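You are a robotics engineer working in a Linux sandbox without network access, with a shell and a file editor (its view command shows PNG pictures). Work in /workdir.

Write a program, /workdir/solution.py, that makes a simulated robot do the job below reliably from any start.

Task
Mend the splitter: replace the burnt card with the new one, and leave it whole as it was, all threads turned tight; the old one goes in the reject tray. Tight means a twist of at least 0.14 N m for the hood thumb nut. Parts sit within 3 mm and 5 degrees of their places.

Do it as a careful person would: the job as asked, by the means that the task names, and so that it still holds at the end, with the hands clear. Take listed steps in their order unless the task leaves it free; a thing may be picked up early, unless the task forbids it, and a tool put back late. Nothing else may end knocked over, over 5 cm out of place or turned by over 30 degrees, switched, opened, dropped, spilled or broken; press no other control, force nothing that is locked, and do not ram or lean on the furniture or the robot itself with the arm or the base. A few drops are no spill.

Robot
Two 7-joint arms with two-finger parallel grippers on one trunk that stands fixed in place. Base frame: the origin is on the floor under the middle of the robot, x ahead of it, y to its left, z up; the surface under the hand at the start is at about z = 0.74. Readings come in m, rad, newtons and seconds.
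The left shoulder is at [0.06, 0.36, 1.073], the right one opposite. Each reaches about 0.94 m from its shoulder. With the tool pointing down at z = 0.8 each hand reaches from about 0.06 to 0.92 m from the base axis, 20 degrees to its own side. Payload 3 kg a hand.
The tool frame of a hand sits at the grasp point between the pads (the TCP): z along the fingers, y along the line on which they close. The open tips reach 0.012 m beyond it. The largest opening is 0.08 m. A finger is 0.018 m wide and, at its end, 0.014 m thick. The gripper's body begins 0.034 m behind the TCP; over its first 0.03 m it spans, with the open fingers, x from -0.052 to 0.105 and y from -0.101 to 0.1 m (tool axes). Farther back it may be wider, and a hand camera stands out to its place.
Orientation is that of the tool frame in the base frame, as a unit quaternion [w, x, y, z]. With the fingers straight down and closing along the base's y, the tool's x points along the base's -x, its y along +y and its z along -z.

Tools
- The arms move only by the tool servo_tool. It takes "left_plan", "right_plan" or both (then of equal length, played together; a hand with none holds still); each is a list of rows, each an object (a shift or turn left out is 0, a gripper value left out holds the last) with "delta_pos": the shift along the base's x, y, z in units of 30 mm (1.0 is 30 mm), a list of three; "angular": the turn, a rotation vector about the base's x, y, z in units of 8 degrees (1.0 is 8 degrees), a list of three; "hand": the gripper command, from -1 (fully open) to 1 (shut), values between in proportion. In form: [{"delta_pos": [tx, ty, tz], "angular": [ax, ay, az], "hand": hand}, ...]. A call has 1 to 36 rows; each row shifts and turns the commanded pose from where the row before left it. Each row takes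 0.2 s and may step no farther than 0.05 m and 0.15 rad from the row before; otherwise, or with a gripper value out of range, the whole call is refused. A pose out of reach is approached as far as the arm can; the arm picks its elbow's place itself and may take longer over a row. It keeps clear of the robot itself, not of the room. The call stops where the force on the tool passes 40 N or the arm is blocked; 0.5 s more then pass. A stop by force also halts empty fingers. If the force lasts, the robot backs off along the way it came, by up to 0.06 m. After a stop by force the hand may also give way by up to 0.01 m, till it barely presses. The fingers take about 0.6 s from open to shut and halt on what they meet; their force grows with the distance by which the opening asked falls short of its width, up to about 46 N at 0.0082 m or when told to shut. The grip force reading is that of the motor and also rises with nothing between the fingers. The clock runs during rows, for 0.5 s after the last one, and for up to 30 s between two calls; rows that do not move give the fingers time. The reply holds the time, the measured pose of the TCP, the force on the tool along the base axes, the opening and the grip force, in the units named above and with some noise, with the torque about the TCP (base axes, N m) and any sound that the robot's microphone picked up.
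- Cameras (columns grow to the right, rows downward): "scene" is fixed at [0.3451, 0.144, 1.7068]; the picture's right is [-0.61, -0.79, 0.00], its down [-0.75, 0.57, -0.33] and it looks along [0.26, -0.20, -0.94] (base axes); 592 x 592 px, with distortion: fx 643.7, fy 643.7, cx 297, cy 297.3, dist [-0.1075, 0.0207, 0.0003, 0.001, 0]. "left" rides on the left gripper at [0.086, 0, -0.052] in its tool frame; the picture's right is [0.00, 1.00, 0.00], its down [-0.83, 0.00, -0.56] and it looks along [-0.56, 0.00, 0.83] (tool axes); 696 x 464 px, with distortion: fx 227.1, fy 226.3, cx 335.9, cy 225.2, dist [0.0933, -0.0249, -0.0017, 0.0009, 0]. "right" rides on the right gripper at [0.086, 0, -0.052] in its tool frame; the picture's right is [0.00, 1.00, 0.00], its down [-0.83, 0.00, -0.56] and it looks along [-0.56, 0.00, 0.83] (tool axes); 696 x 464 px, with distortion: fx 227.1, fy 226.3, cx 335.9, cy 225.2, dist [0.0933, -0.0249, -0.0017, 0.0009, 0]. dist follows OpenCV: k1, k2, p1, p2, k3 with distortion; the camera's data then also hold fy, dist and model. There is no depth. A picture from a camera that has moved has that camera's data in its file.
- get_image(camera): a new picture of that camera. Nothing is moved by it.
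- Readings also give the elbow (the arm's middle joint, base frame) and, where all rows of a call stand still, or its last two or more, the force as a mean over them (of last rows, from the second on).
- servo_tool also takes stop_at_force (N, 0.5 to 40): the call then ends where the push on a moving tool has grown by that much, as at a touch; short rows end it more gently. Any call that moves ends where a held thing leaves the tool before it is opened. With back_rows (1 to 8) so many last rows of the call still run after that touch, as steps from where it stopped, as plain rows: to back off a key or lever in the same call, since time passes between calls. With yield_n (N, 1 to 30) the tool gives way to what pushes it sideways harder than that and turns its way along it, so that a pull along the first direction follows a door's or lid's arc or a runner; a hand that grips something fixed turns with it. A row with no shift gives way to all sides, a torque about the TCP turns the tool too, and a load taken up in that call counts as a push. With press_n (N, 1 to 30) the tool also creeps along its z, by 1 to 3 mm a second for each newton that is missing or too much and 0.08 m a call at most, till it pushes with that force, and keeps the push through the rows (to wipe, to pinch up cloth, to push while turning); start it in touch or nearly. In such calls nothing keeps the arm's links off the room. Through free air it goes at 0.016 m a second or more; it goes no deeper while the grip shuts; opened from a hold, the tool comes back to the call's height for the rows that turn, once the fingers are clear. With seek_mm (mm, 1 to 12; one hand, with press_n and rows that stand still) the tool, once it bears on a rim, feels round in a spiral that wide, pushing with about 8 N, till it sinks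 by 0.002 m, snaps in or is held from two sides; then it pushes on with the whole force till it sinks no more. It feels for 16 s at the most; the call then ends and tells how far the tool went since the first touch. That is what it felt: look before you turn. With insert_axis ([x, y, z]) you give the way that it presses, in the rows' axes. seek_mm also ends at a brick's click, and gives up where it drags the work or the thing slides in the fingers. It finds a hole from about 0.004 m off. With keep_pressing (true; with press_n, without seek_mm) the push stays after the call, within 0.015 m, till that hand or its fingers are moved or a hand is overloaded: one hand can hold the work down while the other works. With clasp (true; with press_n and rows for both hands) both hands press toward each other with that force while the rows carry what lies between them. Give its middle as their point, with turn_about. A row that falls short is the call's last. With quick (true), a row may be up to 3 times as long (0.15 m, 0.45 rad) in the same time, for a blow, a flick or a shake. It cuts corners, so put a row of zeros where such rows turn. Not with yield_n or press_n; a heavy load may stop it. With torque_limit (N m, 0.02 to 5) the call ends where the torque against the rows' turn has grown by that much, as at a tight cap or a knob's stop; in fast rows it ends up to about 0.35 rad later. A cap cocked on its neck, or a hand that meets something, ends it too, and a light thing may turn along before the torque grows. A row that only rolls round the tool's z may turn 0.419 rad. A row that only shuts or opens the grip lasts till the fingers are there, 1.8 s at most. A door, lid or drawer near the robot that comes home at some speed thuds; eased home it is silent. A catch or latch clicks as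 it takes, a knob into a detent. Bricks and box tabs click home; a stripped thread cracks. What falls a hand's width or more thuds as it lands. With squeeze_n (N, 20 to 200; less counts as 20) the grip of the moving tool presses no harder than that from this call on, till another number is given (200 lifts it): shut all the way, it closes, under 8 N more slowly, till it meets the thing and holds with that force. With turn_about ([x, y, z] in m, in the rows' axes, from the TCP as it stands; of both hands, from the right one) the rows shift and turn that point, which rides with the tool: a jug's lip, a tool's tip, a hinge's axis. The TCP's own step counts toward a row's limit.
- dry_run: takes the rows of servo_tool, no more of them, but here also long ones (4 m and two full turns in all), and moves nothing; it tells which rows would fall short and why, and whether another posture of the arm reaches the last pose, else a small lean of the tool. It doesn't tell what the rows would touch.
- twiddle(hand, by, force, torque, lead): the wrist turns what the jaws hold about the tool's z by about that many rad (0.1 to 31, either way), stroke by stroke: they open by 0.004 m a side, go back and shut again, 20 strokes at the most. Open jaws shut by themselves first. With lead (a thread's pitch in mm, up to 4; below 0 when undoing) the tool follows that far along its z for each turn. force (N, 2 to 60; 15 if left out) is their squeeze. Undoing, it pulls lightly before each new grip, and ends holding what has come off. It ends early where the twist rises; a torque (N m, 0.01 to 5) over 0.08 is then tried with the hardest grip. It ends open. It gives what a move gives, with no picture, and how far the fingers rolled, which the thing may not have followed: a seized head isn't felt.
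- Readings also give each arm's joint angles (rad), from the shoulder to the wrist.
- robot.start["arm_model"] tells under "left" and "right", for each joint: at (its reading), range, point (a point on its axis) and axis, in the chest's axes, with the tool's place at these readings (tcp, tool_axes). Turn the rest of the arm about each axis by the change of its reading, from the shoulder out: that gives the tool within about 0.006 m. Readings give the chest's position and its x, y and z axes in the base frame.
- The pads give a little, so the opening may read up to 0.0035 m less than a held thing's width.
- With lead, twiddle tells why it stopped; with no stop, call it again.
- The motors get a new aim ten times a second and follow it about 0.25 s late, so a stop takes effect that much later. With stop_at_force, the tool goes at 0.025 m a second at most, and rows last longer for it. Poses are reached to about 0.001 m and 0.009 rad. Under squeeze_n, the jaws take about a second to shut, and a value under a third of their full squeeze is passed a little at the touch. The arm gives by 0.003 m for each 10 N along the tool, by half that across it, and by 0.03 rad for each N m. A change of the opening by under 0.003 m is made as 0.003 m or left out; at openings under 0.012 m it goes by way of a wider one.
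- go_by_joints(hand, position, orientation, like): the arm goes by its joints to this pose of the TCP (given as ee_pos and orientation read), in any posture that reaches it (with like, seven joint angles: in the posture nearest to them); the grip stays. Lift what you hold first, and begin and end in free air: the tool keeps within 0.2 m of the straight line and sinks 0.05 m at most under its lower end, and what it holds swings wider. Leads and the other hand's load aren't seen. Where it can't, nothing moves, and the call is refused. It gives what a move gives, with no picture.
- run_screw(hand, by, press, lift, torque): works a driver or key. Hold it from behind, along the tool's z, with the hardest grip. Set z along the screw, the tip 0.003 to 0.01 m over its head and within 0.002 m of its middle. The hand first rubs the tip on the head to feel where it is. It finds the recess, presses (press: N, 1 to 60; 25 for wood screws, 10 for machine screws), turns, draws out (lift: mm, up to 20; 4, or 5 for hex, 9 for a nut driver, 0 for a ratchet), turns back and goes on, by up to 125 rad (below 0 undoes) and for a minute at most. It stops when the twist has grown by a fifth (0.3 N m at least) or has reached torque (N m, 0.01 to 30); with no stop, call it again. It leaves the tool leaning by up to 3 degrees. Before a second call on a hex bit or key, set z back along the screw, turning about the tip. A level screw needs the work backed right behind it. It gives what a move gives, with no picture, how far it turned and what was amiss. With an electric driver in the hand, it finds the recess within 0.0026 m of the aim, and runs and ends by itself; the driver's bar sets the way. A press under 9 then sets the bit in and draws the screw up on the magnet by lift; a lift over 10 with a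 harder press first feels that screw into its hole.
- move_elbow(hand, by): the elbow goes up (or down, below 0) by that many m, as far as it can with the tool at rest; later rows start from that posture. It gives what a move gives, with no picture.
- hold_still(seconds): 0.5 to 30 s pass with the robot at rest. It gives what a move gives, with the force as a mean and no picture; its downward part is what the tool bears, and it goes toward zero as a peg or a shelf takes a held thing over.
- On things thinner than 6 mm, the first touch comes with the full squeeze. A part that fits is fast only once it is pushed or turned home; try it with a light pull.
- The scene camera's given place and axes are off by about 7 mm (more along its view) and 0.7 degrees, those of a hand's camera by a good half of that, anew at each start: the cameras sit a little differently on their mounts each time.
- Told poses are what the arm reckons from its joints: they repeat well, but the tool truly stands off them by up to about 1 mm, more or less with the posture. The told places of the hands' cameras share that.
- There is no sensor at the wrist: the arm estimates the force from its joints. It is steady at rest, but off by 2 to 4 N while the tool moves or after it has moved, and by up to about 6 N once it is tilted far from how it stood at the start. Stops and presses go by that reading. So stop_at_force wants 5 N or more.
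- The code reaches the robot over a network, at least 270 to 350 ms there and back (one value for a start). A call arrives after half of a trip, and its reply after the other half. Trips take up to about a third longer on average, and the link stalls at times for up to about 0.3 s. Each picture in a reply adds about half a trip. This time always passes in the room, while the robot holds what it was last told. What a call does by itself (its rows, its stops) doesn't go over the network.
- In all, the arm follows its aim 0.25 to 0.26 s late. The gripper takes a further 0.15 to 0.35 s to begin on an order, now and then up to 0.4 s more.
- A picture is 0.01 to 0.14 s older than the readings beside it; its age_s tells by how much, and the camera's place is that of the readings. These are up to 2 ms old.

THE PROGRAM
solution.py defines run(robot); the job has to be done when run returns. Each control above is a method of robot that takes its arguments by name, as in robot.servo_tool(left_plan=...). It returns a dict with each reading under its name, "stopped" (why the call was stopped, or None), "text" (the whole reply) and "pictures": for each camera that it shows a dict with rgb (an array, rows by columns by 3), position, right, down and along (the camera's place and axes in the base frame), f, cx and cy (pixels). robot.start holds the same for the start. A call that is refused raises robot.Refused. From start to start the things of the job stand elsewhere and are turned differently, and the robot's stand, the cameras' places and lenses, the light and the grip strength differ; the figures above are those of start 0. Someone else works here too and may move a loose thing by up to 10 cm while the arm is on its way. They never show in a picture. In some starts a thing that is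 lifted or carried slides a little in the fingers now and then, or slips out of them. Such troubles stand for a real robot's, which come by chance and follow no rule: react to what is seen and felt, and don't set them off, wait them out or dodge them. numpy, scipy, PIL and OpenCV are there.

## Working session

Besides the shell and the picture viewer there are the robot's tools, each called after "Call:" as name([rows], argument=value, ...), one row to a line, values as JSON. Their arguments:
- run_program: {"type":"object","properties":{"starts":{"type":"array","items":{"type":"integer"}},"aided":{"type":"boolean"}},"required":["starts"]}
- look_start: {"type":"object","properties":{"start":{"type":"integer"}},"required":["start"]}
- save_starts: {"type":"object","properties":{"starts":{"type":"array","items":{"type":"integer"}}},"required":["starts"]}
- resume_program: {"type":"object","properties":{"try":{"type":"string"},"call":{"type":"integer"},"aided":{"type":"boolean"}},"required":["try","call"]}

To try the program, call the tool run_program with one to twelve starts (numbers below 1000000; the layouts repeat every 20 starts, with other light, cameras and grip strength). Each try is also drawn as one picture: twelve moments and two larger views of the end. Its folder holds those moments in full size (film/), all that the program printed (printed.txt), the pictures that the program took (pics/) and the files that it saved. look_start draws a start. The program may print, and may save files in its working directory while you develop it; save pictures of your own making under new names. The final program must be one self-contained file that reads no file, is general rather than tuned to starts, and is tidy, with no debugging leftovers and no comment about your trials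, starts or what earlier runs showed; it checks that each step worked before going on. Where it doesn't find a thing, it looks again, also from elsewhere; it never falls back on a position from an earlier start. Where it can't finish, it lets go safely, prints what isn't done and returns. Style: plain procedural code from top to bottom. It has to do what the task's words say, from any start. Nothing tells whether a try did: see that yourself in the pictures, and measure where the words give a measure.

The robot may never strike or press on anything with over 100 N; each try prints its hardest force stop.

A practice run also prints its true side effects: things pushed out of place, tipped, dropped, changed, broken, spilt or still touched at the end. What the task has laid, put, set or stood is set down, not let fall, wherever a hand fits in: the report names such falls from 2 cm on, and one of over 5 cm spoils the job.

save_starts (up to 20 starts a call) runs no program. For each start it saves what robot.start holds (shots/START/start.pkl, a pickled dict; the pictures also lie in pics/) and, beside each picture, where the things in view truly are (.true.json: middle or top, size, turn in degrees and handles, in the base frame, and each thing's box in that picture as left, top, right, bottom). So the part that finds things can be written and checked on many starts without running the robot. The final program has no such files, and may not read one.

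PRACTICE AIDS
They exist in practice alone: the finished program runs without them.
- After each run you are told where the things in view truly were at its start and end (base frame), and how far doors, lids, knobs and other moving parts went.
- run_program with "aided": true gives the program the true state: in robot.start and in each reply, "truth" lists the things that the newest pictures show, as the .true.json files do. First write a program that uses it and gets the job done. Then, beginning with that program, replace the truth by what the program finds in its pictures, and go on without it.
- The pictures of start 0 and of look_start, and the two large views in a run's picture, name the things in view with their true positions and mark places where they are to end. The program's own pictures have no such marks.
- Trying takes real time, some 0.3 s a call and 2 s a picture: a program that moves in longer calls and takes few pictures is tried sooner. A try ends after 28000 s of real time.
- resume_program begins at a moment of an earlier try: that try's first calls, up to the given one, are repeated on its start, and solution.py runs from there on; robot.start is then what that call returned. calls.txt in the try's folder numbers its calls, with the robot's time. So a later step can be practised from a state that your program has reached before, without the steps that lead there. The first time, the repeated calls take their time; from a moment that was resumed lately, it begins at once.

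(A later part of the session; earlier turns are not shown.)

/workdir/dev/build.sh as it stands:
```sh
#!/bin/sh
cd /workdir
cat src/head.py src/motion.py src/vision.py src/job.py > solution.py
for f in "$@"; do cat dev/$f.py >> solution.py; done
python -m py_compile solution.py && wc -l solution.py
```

```bash
cd /workdir && cat dev/twist4.py; echo ----; cat dev/mont.py; echo ----; ls runs/094_start429/pics/*.png | xargs -n1 basename | tr '\n' ' '; echo; ls runs/094_start431/pics/*.png | xargs -n1 basename | tr '\n' ' '; ls runs | tail -40 | tr '\n' ' '
```

```text
# DEV twist probe
def run(robot):
    level = TABLE_Z - TABLE
    STATE.update(robot=robot, reading=robot.start, model=robot.start.get("arm_model") or MODEL, sounds="", level=level,
                 chassis=(np.array([0.55, 0.0, level]), np.eye(3)), mount={hand: np.zeros(6) for hand in REST})
    STATE.update(aim={hand: tcp(hand) for hand in REST}, held={hand: None for hand in REST},
                 posture={hand: robot.start[hand + "_joint angles"] for hand in REST})
    def things(cam):
        return robot.get_image(camera=cam)["truth"]
    def nuts(cam="scene"):
        return sorted([(x["centre"], x["yaw"]) for x in things(cam) if "nut" in x["name"] and "centre" in x], key=lambda n: -n[0][1])
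    before = nuts()
    for k, (c, left_at) in enumerate(before):
        p = np.array(c) + UP * (NUT_GRIP + 0.001 - NUT_HEIGHT / 2)
        travel("left", p + UP * 0.025, down(-QUARTER), 0.034)
        lower("left", p, down(-QUARTER), (0.014,))
        grip("left", 0, LIGHT_SQUEEZE)
        grip("left", 0)
        roll("left", 1.4, step=0.1)
        r = STATE["reading"] = robot.twiddle(hand="left", by=3, torque=0.14)
        STATE["aim"]["left"] = tcp("left")
        now = min(nuts("left"), key=lambda n: abs(n[0][1] - c[1]))[1]
        print("nut", k, "left at", left_at, "0.14 N m at", now, "margin", (now - left_at + 180) % 360 - 180, "|", r["stopped"])
        grip("left", 0.034)
        lift_clear("left", 0.02)
    withdraw("left")

MODEL = {'left': {'range': [[-2.86234, 2.86234], [-1.72788, 1.72788], [-2.86234, 2.86234], [0.10472, 3.03687], [-2.86234, 2.86234], [-0.57596, 3.12414], [-3.64774, 2.07694]]}, 'right': {'range': [[-2.86234, 2.86234], [-1.72788, 1.72788], [-2.86234, 2.86234], [0.10472, 3.03687], [-2.86234, 2.86234], [-0.57596, 3.12414], [-3.64774, 2.07694]]}}
----
import sys,cv2,numpy as np,pickle
def load(f):
    if f.endswith('.pkl'): return pickle.load(open(f,'rb'))['rgb'][...,::-1].copy()
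    return cv2.imread(f)
def mont(files,out,cols=2,scale=1.0,crop=None):
    ims=[]
    for f in files:
        a=load(f)
        if crop: a=a[crop[1]:crop[3],crop[0]:crop[2]]
        a=cv2.resize(a,None,fx=scale,fy=scale,interpolation=cv2.INTER_CUBIC if scale>1 else cv2.INTER_AREA)
        cv2.putText(a,'/'.join(f.split('/')[-3:]).replace('runs/','').replace('pics/','').replace('snap_','')[-34:],(3,14),0,0.5,(0,255,255),1)
        ims.append(a)
    h=max(a.shape[0] for a in ims); w=max(a.shape[1] for a in ims)
    ims=[cv2.copyMakeBorder(a,0,h-a.shape[0],0,w-a.shape[1],0) for a in ims]
    while len(ims)%cols: ims.append(np.zeros_like(ims[0]))
    cv2.imwrite(out,np.vstack([np.hstack(ims[i:i+cols]) for i in range(0,len(ims),cols)]))
if __name__=='__main__':
    import argparse
    p=argparse.ArgumentParser(); p.add_argument('files',nargs='+'); p.add_argument('-o',default='tmp/m.png'); p.add_argument('-c',type=int,default=2); p.add_argument('-s',type=float,default=1); p.add_argument('-k',default=None)
    a=p.parse_args(); mont(a.files,a.o,a.c,a.s,[int(x) for x in a.k.split(',')] if a.k else None)
----
000_left.png 000_right.png 000_scene.png 006_left.png 010_left.png 021_left.png 026_left.png 030_left.png 035_left.png 040_left.png 044_left.png 055_right.png 061_right.png 067_right.png 073_right.png 080_right.png 085_right.png 091_left.png 147_left.png 152_left.png 155_left.png 208_left.png 219_left.png 222_left.png 225_left.png 229_left.png 232_left.png 249_left.png 253_left.png 262_right.png 278_right.png 282_right.png 290_right.png 298_right.png 300_right.png 307_right.png 310_right.png 326_right.png 330_left.png 346_left.png 349_left.png 360_left.png 369_left.png 380_left.png 383_left.png 399_left.png 457_left.png 474_left.png 477_left.png 493_left.png 
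000_left.png 000_right.png 000_scene.png 006_left.png 010_left.png 021_left.png 026_left.png 030_left.png 035_left.png 040_left.png 044_left.png 055_right.png 061_right.png 067_right.png 073_right.png 080_right.png 085_right.png 091_left.png 147_left.png 159_left.png 212_left.png 223_left.png 226_left.png 243_left.png 247_left.png 256_right.png 272_right.png 276_right.png 284_right.png 292_right.png 294_right.png 301_right.png 304_right.png 320_right.png 324_left.png 340_left.png 343_left.png 353_left.png 363_left.png 366_left.png 382_left.png 385_left.png 401_left.png 459_left.png 462_left.png 478_left.png 073_start411 074_start410 075_start409 076_start408 077_start407 078_start406 079_start405 080_start404 081_start403 082_start402 083_start401 084_start400 085_start412 085_start413 085_start414 085_start415 085_start416 085_start417 085_start418 085_start419 086_start418 087_start418 088_start418 089_start418 090_start418 091_start418 092_start418 093_start246 094_start420 094_start421 094_start422 094_start423 094_start424 094_start425 094_start426 094_start427 094_start428 094_start429 094_start430 094_start431 
```

```bash
cd /workdir && P=runs/094_start429/pics; python dev/mont.py $P/147_left.png $P/152_left.png $P/155_left.png $P/222_left.png $P/229_left.png $P/232_left.png $P/349_left.png $P/360_left.png $P/369_left.png $P/380_left.png $P/457_left.png $P/474_left.png -c 3 -s 0.62 -o tmp/m429.png; P=runs/094_start431/pics; Q=runs/094_start420/pics; python dev/mont.py $P/366_left.png $P/382_left.png $P/385_left.png $P/459_left.png $Q/440_left.png $Q/443_left.png -c 3 -s 0.62 -o tmp/m431.png
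```

```text
(no output)
```

View /workdir/tmp/m429.png

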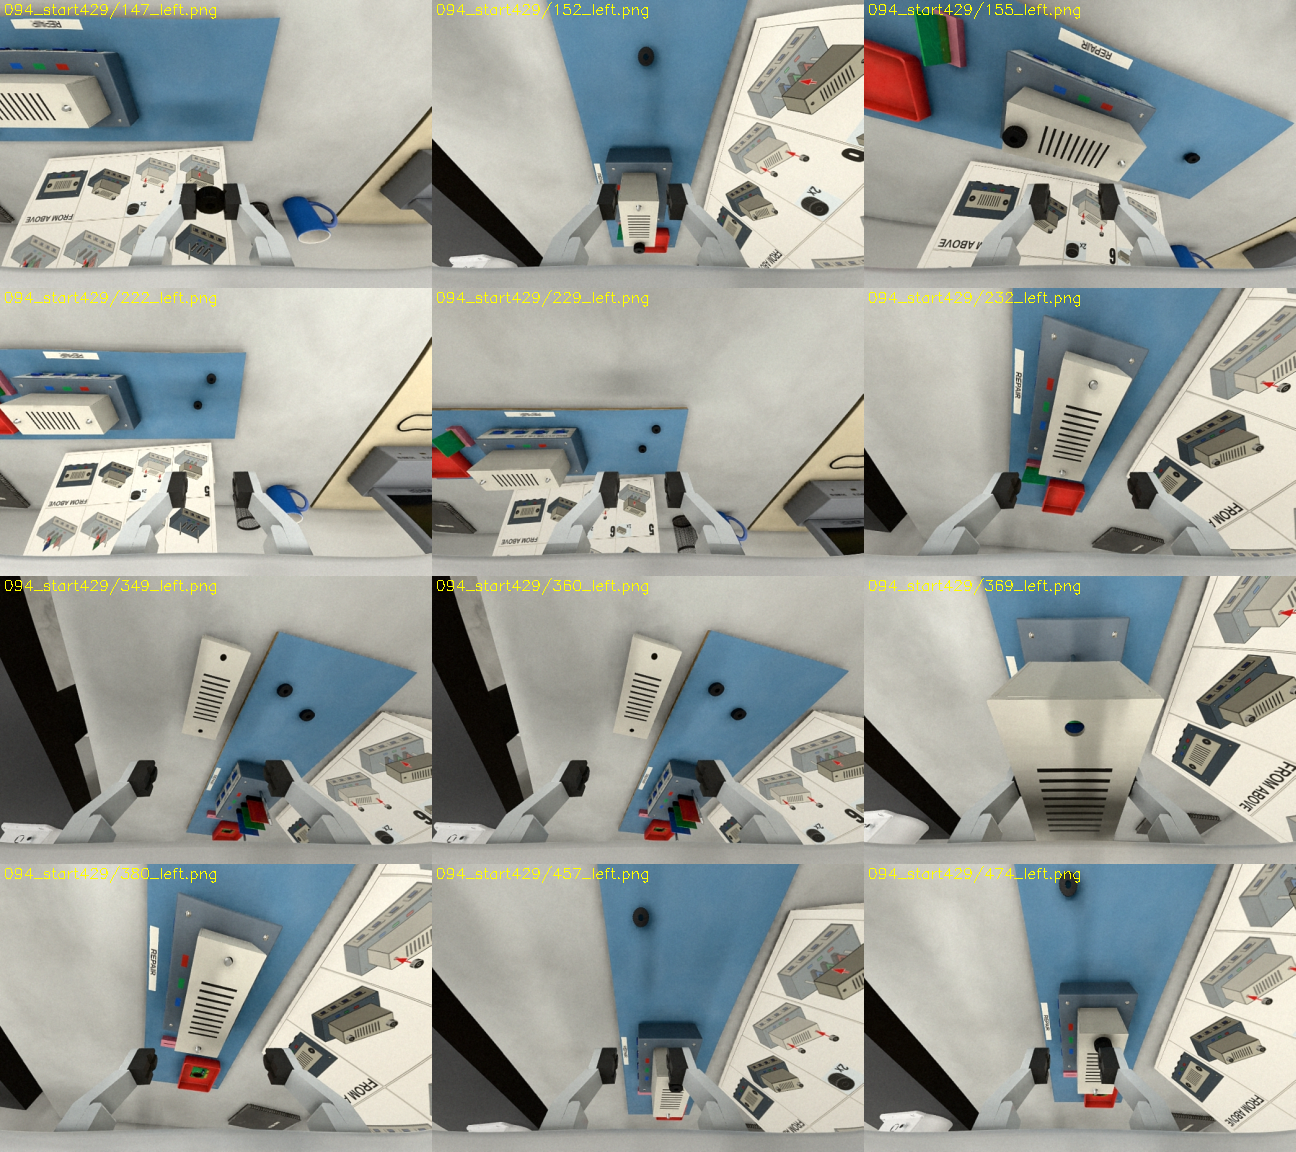

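View /workdir/tmp/m431.png

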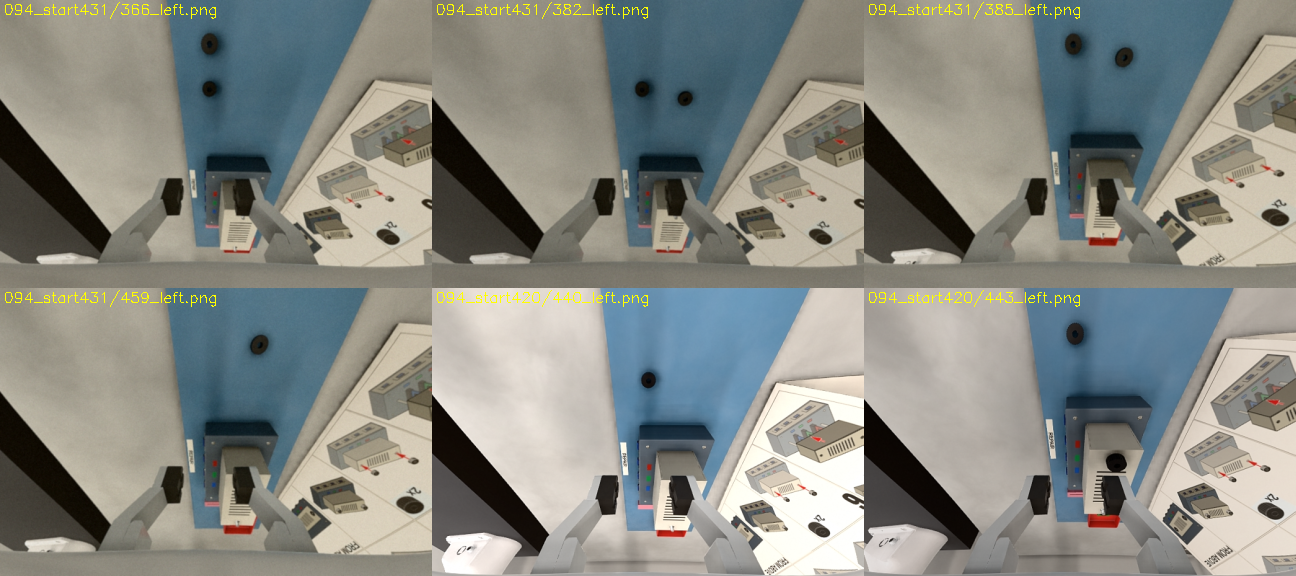

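```bash
cd /workdir && cp tmp/src_v3/*.py src/ && dev/build.sh && md5sum solution.py && dev/build.sh twist4
```

```text
1229 solution.py
0bac27e69baa5c983a14a8c36bed45c7  solution.py
1259 solution.py
```

Call:
resume_program(try="094_start429", call=505, aided=true)

```text
start 429: the program ran to its end; ended at 1062 s after 26 calls; force stops 0; side effects: none; picture: runs/095_start429/film.png
truly, at the start (base frame, m): card hood middle [0.615, 0.12, 0.821], turned -90.0 degrees; card middle [0.58, -0.043, 0.777], turned -90.0 degrees; hood thumb nut middle [0.615, 0.176, 0.852], turned -90.0 degrees; hood thumb nut middle [0.615, 0.064, 0.852], turned -90.0 degrees; reject tray top [0.655, -0.135, 0.755], turned -90.0 degrees; reject tray middle [0.655, -0.135, 0.762], turned -90.0 degrees; splitter chassis middle [0.613, 0.12, 0.802], turned -90.0 degrees; repair board middle [0.625, 0.12, 0.751], turned -90.0 degrees
truly, at the end (base frame, m): card hood middle [0.617, 0.119, 0.821], turned -90.0 degrees; hood thumb nut middle [0.617, 0.175, 0.852], turned 99.0 degrees; hood thumb nut middle [0.617, 0.063, 0.852], turned 39.0 degrees; burnt card middle [0.661, -0.137, 0.759], turned -179.0 degrees; reject tray top [0.656, -0.135, 0.755], turned -90.0 degrees; reject tray middle [0.656, -0.135, 0.762], turned -90.0 degrees; splitter chassis middle [0.615, 0.119, 0.802], turned -90.0 degrees; repair board middle [0.626, 0.119, 0.751], turned -90.0 degrees
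nut 0 left at 82.0 0.14 N m at 99.0 margin 17.0 | the twist at the wrist rose to the torque asked for
nut 1 left at 18.0 0.14 N m at 39.0 margin 21.0 | the twist at the wrist rose to the torque asked for
```

```bash
cd /workdir && cat > dev/twist5.py <<'E'


_probe = run
def run(robot):
    if robot.start["time"] < 800:
        print(robot.start["text"])
    else:
        print([l for l in robot.start["text"].splitlines() if "stop" in l])
        _probe(robot)
E
dev/build.sh twist4 twist5 && for s in 420 421 422 423 424 425 426 427 428 430 431; do tail -1 runs/094_start$s/calls.txt; done; sed -n 335,350p runs/094_start420/calls.txt
```

```text
1268 solution.py
461 902.4 s servo_tool
458 875.4 s servo_tool
458 891.4 s servo_tool
468 930.2 s servo_tool
455 890.3 s servo_tool
473 911.8 s servo_tool
458 902.5 s servo_tool
458 886.2 s servo_tool
466 920.5 s servo_tool
458 855.7 s servo_tool
480 926.9 s servo_tool
335 615.4 s get_image
336 616.8 s servo_tool
337 617.8 s servo_tool
338 619.0 s servo_tool
339 620.5 s servo_tool
340 622.8 s servo_tool
341 624.2 s servo_tool
342 627.9 s servo_tool
343 629.3 s servo_tool
344 633.1 s servo_tool
345 634.1 s servo_tool
346 639.3 s servo_tool
347 643.0 s servo_tool
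348 644.0 s servo_tool
349 648.5 s servo_tool
350 652.0 s servo_tool
```

Call:
resume_program(try="094_start420", call=346, aided=true)

```text
start 420: the program ran to its end; ended at 640 s after 0 calls; force stops 1, the hardest at 40 N; side effects: vs nut0 is still touched; picture: runs/096_start420/film.png
truly, at the start (base frame, m): card hood middle [0.615, 0.07, 0.821], turned -90.0 degrees; card middle [0.58, -0.093, 0.777], turned -90.0 degrees; hood thumb nut middle [0.615, 0.126, 0.852], turned -90.0 degrees; hood thumb nut middle [0.615, 0.014, 0.852], turned -90.0 degrees; reject tray top [0.655, -0.185, 0.755], turned -90.0 degrees; splitter chassis middle [0.613, 0.07, 0.802], turned -90.0 degrees; repair board middle [0.625, 0.07, 0.751], turned -90.0 degrees; reject tray middle [0.655, -0.185, 0.762], turned -90.0 degrees; splitter leaflet middle [0.864, 0.023, 0.873], turned -86.0 degrees
truly, at the end (base frame, m): card hood middle [0.614, 0.07, 0.821], turned -90.0 degrees; card middle [0.614, 0.067, 0.819], turned -90.0 degrees; hood thumb nut middle [0.614, 0.126, 0.857], turned 128.0 degrees; hood thumb nut middle [0.572, 0.235, 0.756], turned 94.0 degrees; burnt card middle [0.66, -0.185, 0.759], turned -179.0 degrees; reject tray top [0.655, -0.185, 0.755], turned -90.0 degrees; splitter chassis middle [0.613, 0.07, 0.802], turned -90.0 degrees; repair board middle [0.625, 0.07, 0.751], turned -90.0 degrees; splitter leaflet middle [0.864, 0.023, 0.873], turned -86.0 degrees; reject tray middle [0.655, -0.185, 0.762], turned -90.0 degrees
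time: 639.3
left_ee_pos: [0.615, 0.1252, 0.8614]
left_orientation: [0.001, 0.958, -0.286, 0.001]
left_force: [6.3, -2.4, -1.5]
left_moment: [0.14, 0.12, 0.0]
left_grip_width: 0.0191
left_grasp_force: 16.8
left_joint angles: [-0.496, 0.745, 0.958, 1.97, -0.812, 0.867, -2.812]
left_elbow: [0.3112, 0.419, 1.2733]
right_ee_pos: [0.5199, -0.2899, 1.0699]
right_orientation: [-0.001, -0.002, 1.0, 0.0]
right_force: [-0.2, 0.8, 0.2]
right_moment: [-0.07, 0.08, 0.08]
right_grip_width: 0.0139
right_grasp_force: 0.1
right_joint angles: [0.286, -0.244, -0.127, 2.342, -0.037, 1.044, 0.175]
right_elbow: [0.0661, -0.3691, 1.399]
left joints allow a turn about the tool's z of: [0.873, -5.934]
chest position: [0.0001, -0.0001, 1.073]
chest axes: [[1.0, 0.0, -0.0002], [0.0, 1.0, 0.0], [0.0002, 0.0, 1.0]]
stops so far: 1, the hardest at 40 N
```

Call:
resume_program(try="094_start420", call=461, aided=true)

```text
start 420: the program ran to its end; ended at 975 s after 26 calls; force stops 0; side effects: none; picture: runs/097_start420/film.png
truly, at the start (base frame, m): card hood middle [0.615, 0.07, 0.821], turned -90.0 degrees; card middle [0.58, -0.093, 0.777], turned -90.0 degrees; hood thumb nut middle [0.615, 0.126, 0.852], turned -90.0 degrees; hood thumb nut middle [0.615, 0.014, 0.852], turned -90.0 degrees; reject tray top [0.655, -0.185, 0.755], turned -90.0 degrees; splitter chassis middle [0.613, 0.07, 0.802], turned -90.0 degrees; repair board middle [0.625, 0.07, 0.751], turned -90.0 degrees; reject tray middle [0.655, -0.185, 0.762], turned -90.0 degrees; splitter leaflet middle [0.864, 0.023, 0.873], turned -86.0 degrees
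truly, at the end (base frame, m): card hood middle [0.614, 0.07, 0.821], turned -91.0 degrees; hood thumb nut middle [0.614, 0.126, 0.852], turned 7.0 degrees; hood thumb nut middle [0.613, 0.014, 0.852], turned -3.0 degrees; burnt card middle [0.66, -0.185, 0.759], turned -179.0 degrees; reject tray top [0.655, -0.185, 0.755], turned -90.0 degrees; reject tray middle [0.655, -0.185, 0.762], turned -90.0 degrees; splitter chassis middle [0.612, 0.07, 0.802], turned -91.0 degrees
['stops so far: 1, the hardest at 40 N']
nut 0 left at -17.0 0.14 N m at 7.0 margin 24.0 | the twist at the wrist rose to the torque asked for
nut 1 left at -27.0 0.14 N m at -3.0 margin 24.0 | the twist at the wrist rose to the torque asked for
```

Call:
resume_program(try="094_start421", call=458, aided=true)

```text
start 421: the program ran to its end; ended at 946 s after 26 calls; force stops 0; side effects: none; picture: runs/098_start421/film.png
truly, at the start (base frame, m): card hood middle [0.665, 0.12, 0.821], turned -90.0 degrees; card middle [0.63, -0.043, 0.777], turned -90.0 degrees; hood thumb nut middle [0.665, 0.176, 0.852], turned -90.0 degrees; hood thumb nut middle [0.665, 0.064, 0.852], turned -90.0 degrees; reject tray top [0.627, -0.141, 0.755], turned -129.0 degrees; reject tray middle [0.627, -0.141, 0.762], turned -129.0 degrees; splitter chassis middle [0.663, 0.12, 0.802], turned -90.0 degrees; repair board middle [0.675, 0.12, 0.751], turned -90.0 degrees
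truly, at the end (base frame, m): card hood middle [0.661, 0.12, 0.821], turned -91.0 degrees; hood thumb nut middle [0.662, 0.176, 0.852], turned 5.0 degrees; hood thumb nut middle [0.66, 0.064, 0.852], turned 12.0 degrees; burnt card middle [0.633, -0.141, 0.759], turned -175.0 degrees; reject tray top [0.627, -0.141, 0.755], turned -129.0 degrees; reject tray middle [0.627, -0.141, 0.762], turned -129.0 degrees; splitter chassis middle [0.659, 0.12, 0.802], turned -91.0 degrees
[]
nut 0 left at -12.0 0.14 N m at 5.0 margin 17.0 | the twist at the wrist rose to the torque asked for
nut 1 left at -10.0 0.14 N m at 12.0 margin 22.0 | the twist at the wrist rose to the torque asked for
```

Call:
resume_program(try="094_start422", call=458, aided=true)

```text
start 422: the program ran to its end; ended at 962 s after 26 calls; force stops 0; side effects: none; picture: runs/099_start422/film.png
truly, at the start (base frame, m): card hood middle [0.615, 0.12, 0.821], turned -90.0 degrees; card middle [0.58, -0.043, 0.777], turned -90.0 degrees; hood thumb nut middle [0.615, 0.176, 0.852], turned -90.0 degrees; hood thumb nut middle [0.615, 0.064, 0.852], turned -90.0 degrees; reject tray top [0.655, -0.135, 0.755], turned -90.0 degrees; splitter chassis middle [0.613, 0.12, 0.802], turned -90.0 degrees; reject tray middle [0.655, -0.135, 0.762], turned -90.0 degrees; repair board middle [0.625, 0.12, 0.751], turned -90.0 degrees
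truly, at the end (base frame, m): card hood middle [0.618, 0.119, 0.821], turned -90.0 degrees; hood thumb nut middle [0.617, 0.175, 0.852], turned 7.0 degrees; hood thumb nut middle [0.617, 0.063, 0.852], turned 16.0 degrees; burnt card middle [0.661, -0.136, 0.759], turned -179.0 degrees; reject tray top [0.656, -0.136, 0.755], turned -90.0 degrees; reject tray middle [0.656, -0.136, 0.762], turned -90.0 degrees; splitter chassis middle [0.615, 0.119, 0.802], turned -90.0 degrees; repair board middle [0.626, 0.119, 0.751], turned -90.0 degrees
[]
nut 0 left at -8.0 0.14 N m at 7.0 margin 15.0 | the twist at the wrist rose to the torque asked for
nut 1 left at -10.0 0.14 N m at 16.0 margin 26.0 | the twist at the wrist rose to the torque asked for
```

Call:
resume_program(try="094_start423", call=468, aided=true)

```text
start 423: the program ran to its end; ended at 1001 s after 26 calls; force stops 0; side effects: none; picture: runs/100_start423/film.png
truly, at the start (base frame, m): card hood middle [0.615, 0.12, 0.821], turned -90.0 degrees; card middle [0.58, -0.043, 0.777], turned -90.0 degrees; hood thumb nut middle [0.615, 0.176, 0.852], turned -90.0 degrees; hood thumb nut middle [0.615, 0.064, 0.852], turned -90.0 degrees; reject tray top [0.655, -0.135, 0.755], turned -90.0 degrees; reject tray middle [0.655, -0.135, 0.762], turned -90.0 degrees; splitter chassis middle [0.613, 0.12, 0.802], turned -90.0 degrees; repair board middle [0.625, 0.12, 0.751], turned -90.0 degrees; notebook middle [0.95, -0.37, 0.746], turned -98.0 degrees
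truly, at the end (base frame, m): card hood middle [0.615, 0.122, 0.821], turned -91.0 degrees; hood thumb nut middle [0.615, 0.178, 0.852], turned -7.0 degrees; hood thumb nut middle [0.614, 0.066, 0.852], turned 10.0 degrees; burnt card middle [0.66, -0.135, 0.759], turned -178.0 degrees; reject tray top [0.655, -0.134, 0.755], turned -90.0 degrees; reject tray middle [0.655, -0.134, 0.762], turned -90.0 degrees; splitter chassis middle [0.613, 0.122, 0.802], turned -90.0 degrees; repair board middle [0.625, 0.121, 0.751], turned -90.0 degrees
[]
nut 0 left at -19.0 0.14 N m at -7.0 margin 12.0 | the twist at the wrist rose to the torque asked for
nut 1 left at -11.0 0.14 N m at 10.0 margin 21.0 | the twist at the wrist rose to the torque asked for
```

Call:
resume_program(try="094_start424", call=455, aided=true)

```text
start 424: the program ran to its end; ended at 961 s after 26 calls; force stops 0; side effects: none; picture: runs/101_start424/film.png
truly, at the start (base frame, m): card hood middle [0.615, 0.12, 0.821], turned -90.0 degrees; card middle [0.58, -0.043, 0.777], turned -90.0 degrees; hood thumb nut middle [0.615, 0.176, 0.852], turned -90.0 degrees; hood thumb nut middle [0.615, 0.064, 0.852], turned -90.0 degrees; reject tray top [0.572, -0.122, 0.755], turned -157.0 degrees; splitter chassis middle [0.613, 0.12, 0.802], turned -90.0 degrees; reject tray middle [0.572, -0.122, 0.762], turned -157.0 degrees; repair board middle [0.625, 0.12, 0.751], turned -90.0 degrees; splitter leaflet middle [0.866, 0.145, 0.873], turned -89.0 degrees
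truly, at the end (base frame, m): card hood middle [0.613, 0.12, 0.821], turned -90.0 degrees; hood thumb nut middle [0.614, 0.176, 0.852], turned -6.0 degrees; hood thumb nut middle [0.614, 0.064, 0.852], turned 12.0 degrees; burnt card middle [0.576, -0.121, 0.759], turned -177.0 degrees; reject tray top [0.572, -0.122, 0.755], turned -157.0 degrees; reject tray middle [0.572, -0.122, 0.762], turned -157.0 degrees; splitter chassis middle [0.612, 0.12, 0.802], turned -90.0 degrees; repair board middle [0.625, 0.12, 0.751], turned -90.0 degrees
[]
nut 0 left at -16.0 0.14 N m at -6.0 margin 10.0 | the twist at the wrist rose to the torque asked for
nut 1 left at -9.0 0.14 N m at 12.0 margin 21.0 | the twist at the wrist rose to the torque asked for
```

Call:
resume_program(try="094_start425", call=473, aided=true)

```text
start 425: the program ran to its end; ended at 982 s after 26 calls; force stops 0; side effects: none; picture: runs/102_start425/film.png
truly, at the start (base frame, m): card hood middle [0.615, 0.07, 0.821], turned -90.0 degrees; card middle [0.58, -0.093, 0.777], turned -90.0 degrees; hood thumb nut middle [0.615, 0.126, 0.852], turned -90.0 degrees; hood thumb nut middle [0.615, 0.014, 0.852], turned -90.0 degrees; reject tray top [0.574, -0.162, 0.755], turned 178.0 degrees; splitter chassis middle [0.613, 0.07, 0.802], turned -90.0 degrees; reject tray middle [0.574, -0.162, 0.762], turned 178.0 degrees; repair board middle [0.625, 0.07, 0.751], turned -90.0 degrees; splitter leaflet middle [0.862, 0.094, 0.873], turned -85.0 degrees
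truly, at the end (base frame, m): card hood middle [0.614, 0.071, 0.821], turned -91.0 degrees; hood thumb nut middle [0.615, 0.127, 0.852], turned -2.0 degrees; hood thumb nut middle [0.613, 0.015, 0.852], turned 10.0 degrees; burnt card middle [0.578, -0.161, 0.759], turned -178.0 degrees; reject tray top [0.574, -0.161, 0.755], turned 178.0 degrees; reject tray middle [0.574, -0.161, 0.762], turned 178.0 degrees; splitter chassis middle [0.612, 0.071, 0.802], turned -91.0 degrees
[]
nut 0 left at -23.0 0.14 N m at -2.0 margin 21.0 | the twist at the wrist rose to the torque asked for
nut 1 left at -19.0 0.14 N m at 10.0 margin 29.0 | the twist at the wrist rose to the torque asked for
```

Call:
resume_program(try="094_start426", call=458, aided=true)

```text
start 426: the program ran to its end; ended at 974 s after 26 calls; force stops 0; side effects: none; picture: runs/103_start426/film.png
truly, at the start (base frame, m): card hood middle [0.665, 0.12, 0.821], turned -90.0 degrees; card middle [0.63, -0.043, 0.777], turned -90.0 degrees; hood thumb nut middle [0.665, 0.176, 0.852], turned -90.0 degrees; hood thumb nut middle [0.665, 0.064, 0.852], turned -90.0 degrees; reject tray top [0.626, -0.135, 0.755], turned 177.0 degrees; reject tray middle [0.626, -0.135, 0.762], turned 177.0 degrees; splitter chassis middle [0.663, 0.12, 0.802], turned -90.0 degrees; repair board middle [0.675, 0.12, 0.751], turned -90.0 degrees; splitter leaflet middle [0.917, 0.155, 0.873], turned -83.0 degrees
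truly, at the end (base frame, m): card hood middle [0.667, 0.12, 0.821], turned -90.0 degrees; hood thumb nut middle [0.666, 0.176, 0.852], turned 8.0 degrees; hood thumb nut middle [0.666, 0.064, 0.852], turned 16.0 degrees; burnt card middle [0.633, -0.136, 0.759], turned -179.0 degrees; reject tray top [0.627, -0.135, 0.755], turned 177.0 degrees; reject tray middle [0.627, -0.135, 0.762], turned 177.0 degrees; splitter chassis middle [0.664, 0.12, 0.802], turned -90.0 degrees
[]
nut 0 left at -10.0 0.14 N m at 8.0 margin 18.0 | the twist at the wrist rose to the torque asked for
nut 1 left at -8.0 0.14 N m at 16.0 margin 24.0 | the twist at the wrist rose to the torque asked for
```

Call:
resume_program(try="094_start427", call=458, aided=true)

```text
start 427: the program ran to its end; ended at 956 s after 26 calls; force stops 0; side effects: none; picture: runs/104_start427/film.png
truly, at the start (base frame, m): card hood middle [0.665, 0.12, 0.821], turned -90.0 degrees; card middle [0.63, -0.043, 0.777], turned -90.0 degrees; hood thumb nut middle [0.665, 0.176, 0.852], turned -90.0 degrees; hood thumb nut middle [0.665, 0.064, 0.852], turned -90.0 degrees; reject tray top [0.705, -0.135, 0.755], turned -90.0 degrees; reject tray middle [0.705, -0.135, 0.762], turned -90.0 degrees; splitter chassis middle [0.663, 0.12, 0.802], turned -90.0 degrees; repair board middle [0.675, 0.12, 0.751], turned -90.0 degrees
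truly, at the end (base frame, m): card hood middle [0.665, 0.118, 0.821], turned -90.0 degrees; hood thumb nut middle [0.665, 0.175, 0.852], turned 7.0 degrees; hood thumb nut middle [0.665, 0.063, 0.852], turned 13.0 degrees; burnt card middle [0.71, -0.135, 0.759], turned -179.0 degrees; reject tray top [0.706, -0.136, 0.755], turned -90.0 degrees; reject tray middle [0.706, -0.136, 0.762], turned -90.0 degrees; splitter chassis middle [0.663, 0.119, 0.802], turned -90.0 degrees
[]
nut 0 left at -10.0 0.14 N m at 7.0 margin 17.0 | the twist at the wrist rose to the torque asked for
nut 1 left at -9.0 0.14 N m at 13.0 margin 22.0 | the twist at the wrist rose to the torque asked for
```

Call:
resume_program(try="094_start428", call=466, aided=true)

```text
start 428: the program ran to its end; ended at 993 s after 26 calls; force stops 0; side effects: none; picture: runs/105_start428/film.png
truly, at the start (base frame, m): card hood middle [0.615, 0.12, 0.821], turned -90.0 degrees; card middle [0.58, -0.043, 0.777], turned -90.0 degrees; hood thumb nut middle [0.615, 0.176, 0.852], turned -90.0 degrees; hood thumb nut middle [0.615, 0.064, 0.852], turned -90.0 degrees; reject tray top [0.655, -0.135, 0.755], turned -90.0 degrees; reject tray middle [0.655, -0.135, 0.762], turned -90.0 degrees; splitter chassis middle [0.613, 0.12, 0.802], turned -90.0 degrees; repair board middle [0.625, 0.12, 0.751], turned -90.0 degrees
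truly, at the end (base frame, m): card hood middle [0.614, 0.118, 0.821], turned -90.0 degrees; hood thumb nut middle [0.615, 0.175, 0.852], turned 2.0 degrees; hood thumb nut middle [0.615, 0.063, 0.852], turned 10.0 degrees; burnt card middle [0.66, -0.135, 0.759], turned -179.0 degrees; reject tray top [0.655, -0.136, 0.755], turned -90.0 degrees; reject tray middle [0.655, -0.136, 0.762], turned -90.0 degrees; splitter chassis middle [0.613, 0.119, 0.802], turned -90.0 degrees; repair board middle [0.625, 0.119, 0.751], turned -90.0 degrees
[]
nut 0 left at -18.0 0.14 N m at 2.0 margin 20.0 | the twist at the wrist rose to the torque asked for
nut 1 left at -4.0 0.14 N m at 10.0 margin 14.0 | the twist at the wrist rose to the torque asked for
```

Call:
resume_program(try="094_start430", call=458, aided=true)

```text
start 430: the program ran to its end; ended at 926 s after 26 calls; force stops 0; side effects: none; picture: runs/106_start430/film.png
truly, at the start (base frame, m): card hood middle [0.615, 0.12, 0.821], turned -90.0 degrees; card middle [0.58, -0.043, 0.777], turned -90.0 degrees; hood thumb nut middle [0.615, 0.176, 0.852], turned -90.0 degrees; hood thumb nut middle [0.615, 0.064, 0.852], turned -90.0 degrees; reject tray top [0.655, -0.135, 0.755], turned -90.0 degrees; splitter chassis middle [0.613, 0.12, 0.802], turned -90.0 degrees; repair board middle [0.625, 0.12, 0.751], turned -90.0 degrees; reject tray middle [0.655, -0.135, 0.762], turned -90.0 degrees; splitter leaflet middle [0.847, 0.111, 0.873], turned -89.0 degrees
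truly, at the end (base frame, m): card hood middle [0.613, 0.122, 0.821], turned -90.0 degrees; hood thumb nut middle [0.614, 0.177, 0.852], turned 3.0 degrees; hood thumb nut middle [0.613, 0.065, 0.852], turned 10.0 degrees; burnt card middle [0.66, -0.134, 0.759], turned -179.0 degrees; reject tray top [0.655, -0.134, 0.755], turned -90.0 degrees; reject tray middle [0.655, -0.134, 0.762], turned -90.0 degrees; splitter chassis middle [0.611, 0.121, 0.802], turned -91.0 degrees; repair board middle [0.625, 0.121, 0.751], turned -90.0 degrees
[]
nut 0 left at -19.0 0.14 N m at 3.0 margin 22.0 | the twist at the wrist rose to the torque asked for
nut 1 left at -14.0 0.14 N m at 10.0 margin 24.0 | the twist at the wrist rose to the torque asked for
```

Call:
resume_program(try="094_start431", call=480, aided=true)

```text
start 431: the program ran to its end; ended at 999 s after 26 calls; force stops 0; side effects: none; picture: runs/107_start431/film.png
truly, at the start (base frame, m): card hood middle [0.615, 0.12, 0.821], turned -90.0 degrees; card middle [0.58, -0.043, 0.777], turned -90.0 degrees; hood thumb nut middle [0.615, 0.176, 0.852], turned -90.0 degrees; hood thumb nut middle [0.615, 0.064, 0.852], turned -90.0 degrees; reject tray top [0.655, -0.135, 0.755], turned -90.0 degrees; reject tray middle [0.655, -0.135, 0.762], turned -90.0 degrees; splitter chassis middle [0.613, 0.12, 0.802], turned -90.0 degrees; repair board middle [0.625, 0.12, 0.751], turned -90.0 degrees
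truly, at the end (base frame, m): card hood middle [0.614, 0.122, 0.821], turned -91.0 degrees; hood thumb nut middle [0.612, 0.065, 0.852], turned -16.0 degrees; hood thumb nut middle [0.614, 0.177, 0.852], turned -5.0 degrees; burnt card middle [0.659, -0.134, 0.759], turned -179.0 degrees; reject tray top [0.655, -0.134, 0.755], turned -90.0 degrees; reject tray middle [0.655, -0.134, 0.762], turned -90.0 degrees; splitter chassis middle [0.611, 0.121, 0.802], turned -91.0 degrees; repair board middle [0.625, 0.121, 0.751], turned -90.0 degrees
[]
nut 0 left at -11.0 0.14 N m at -5.0 margin 6.0 | the twist at the wrist rose to the torque asked for
nut 1 left at -37.0 0.14 N m at -16.0 margin 21.0 | the twist at the wrist rose to the torque asked for
```

```bash
cd /workdir && cp tmp/final_v3.py solution.py && cmp solution.py runs/094_start431/solution.py && md5sum solution.py
```

```text
0bac27e69baa5c983a14a8c36bed45c7  solution.py
```

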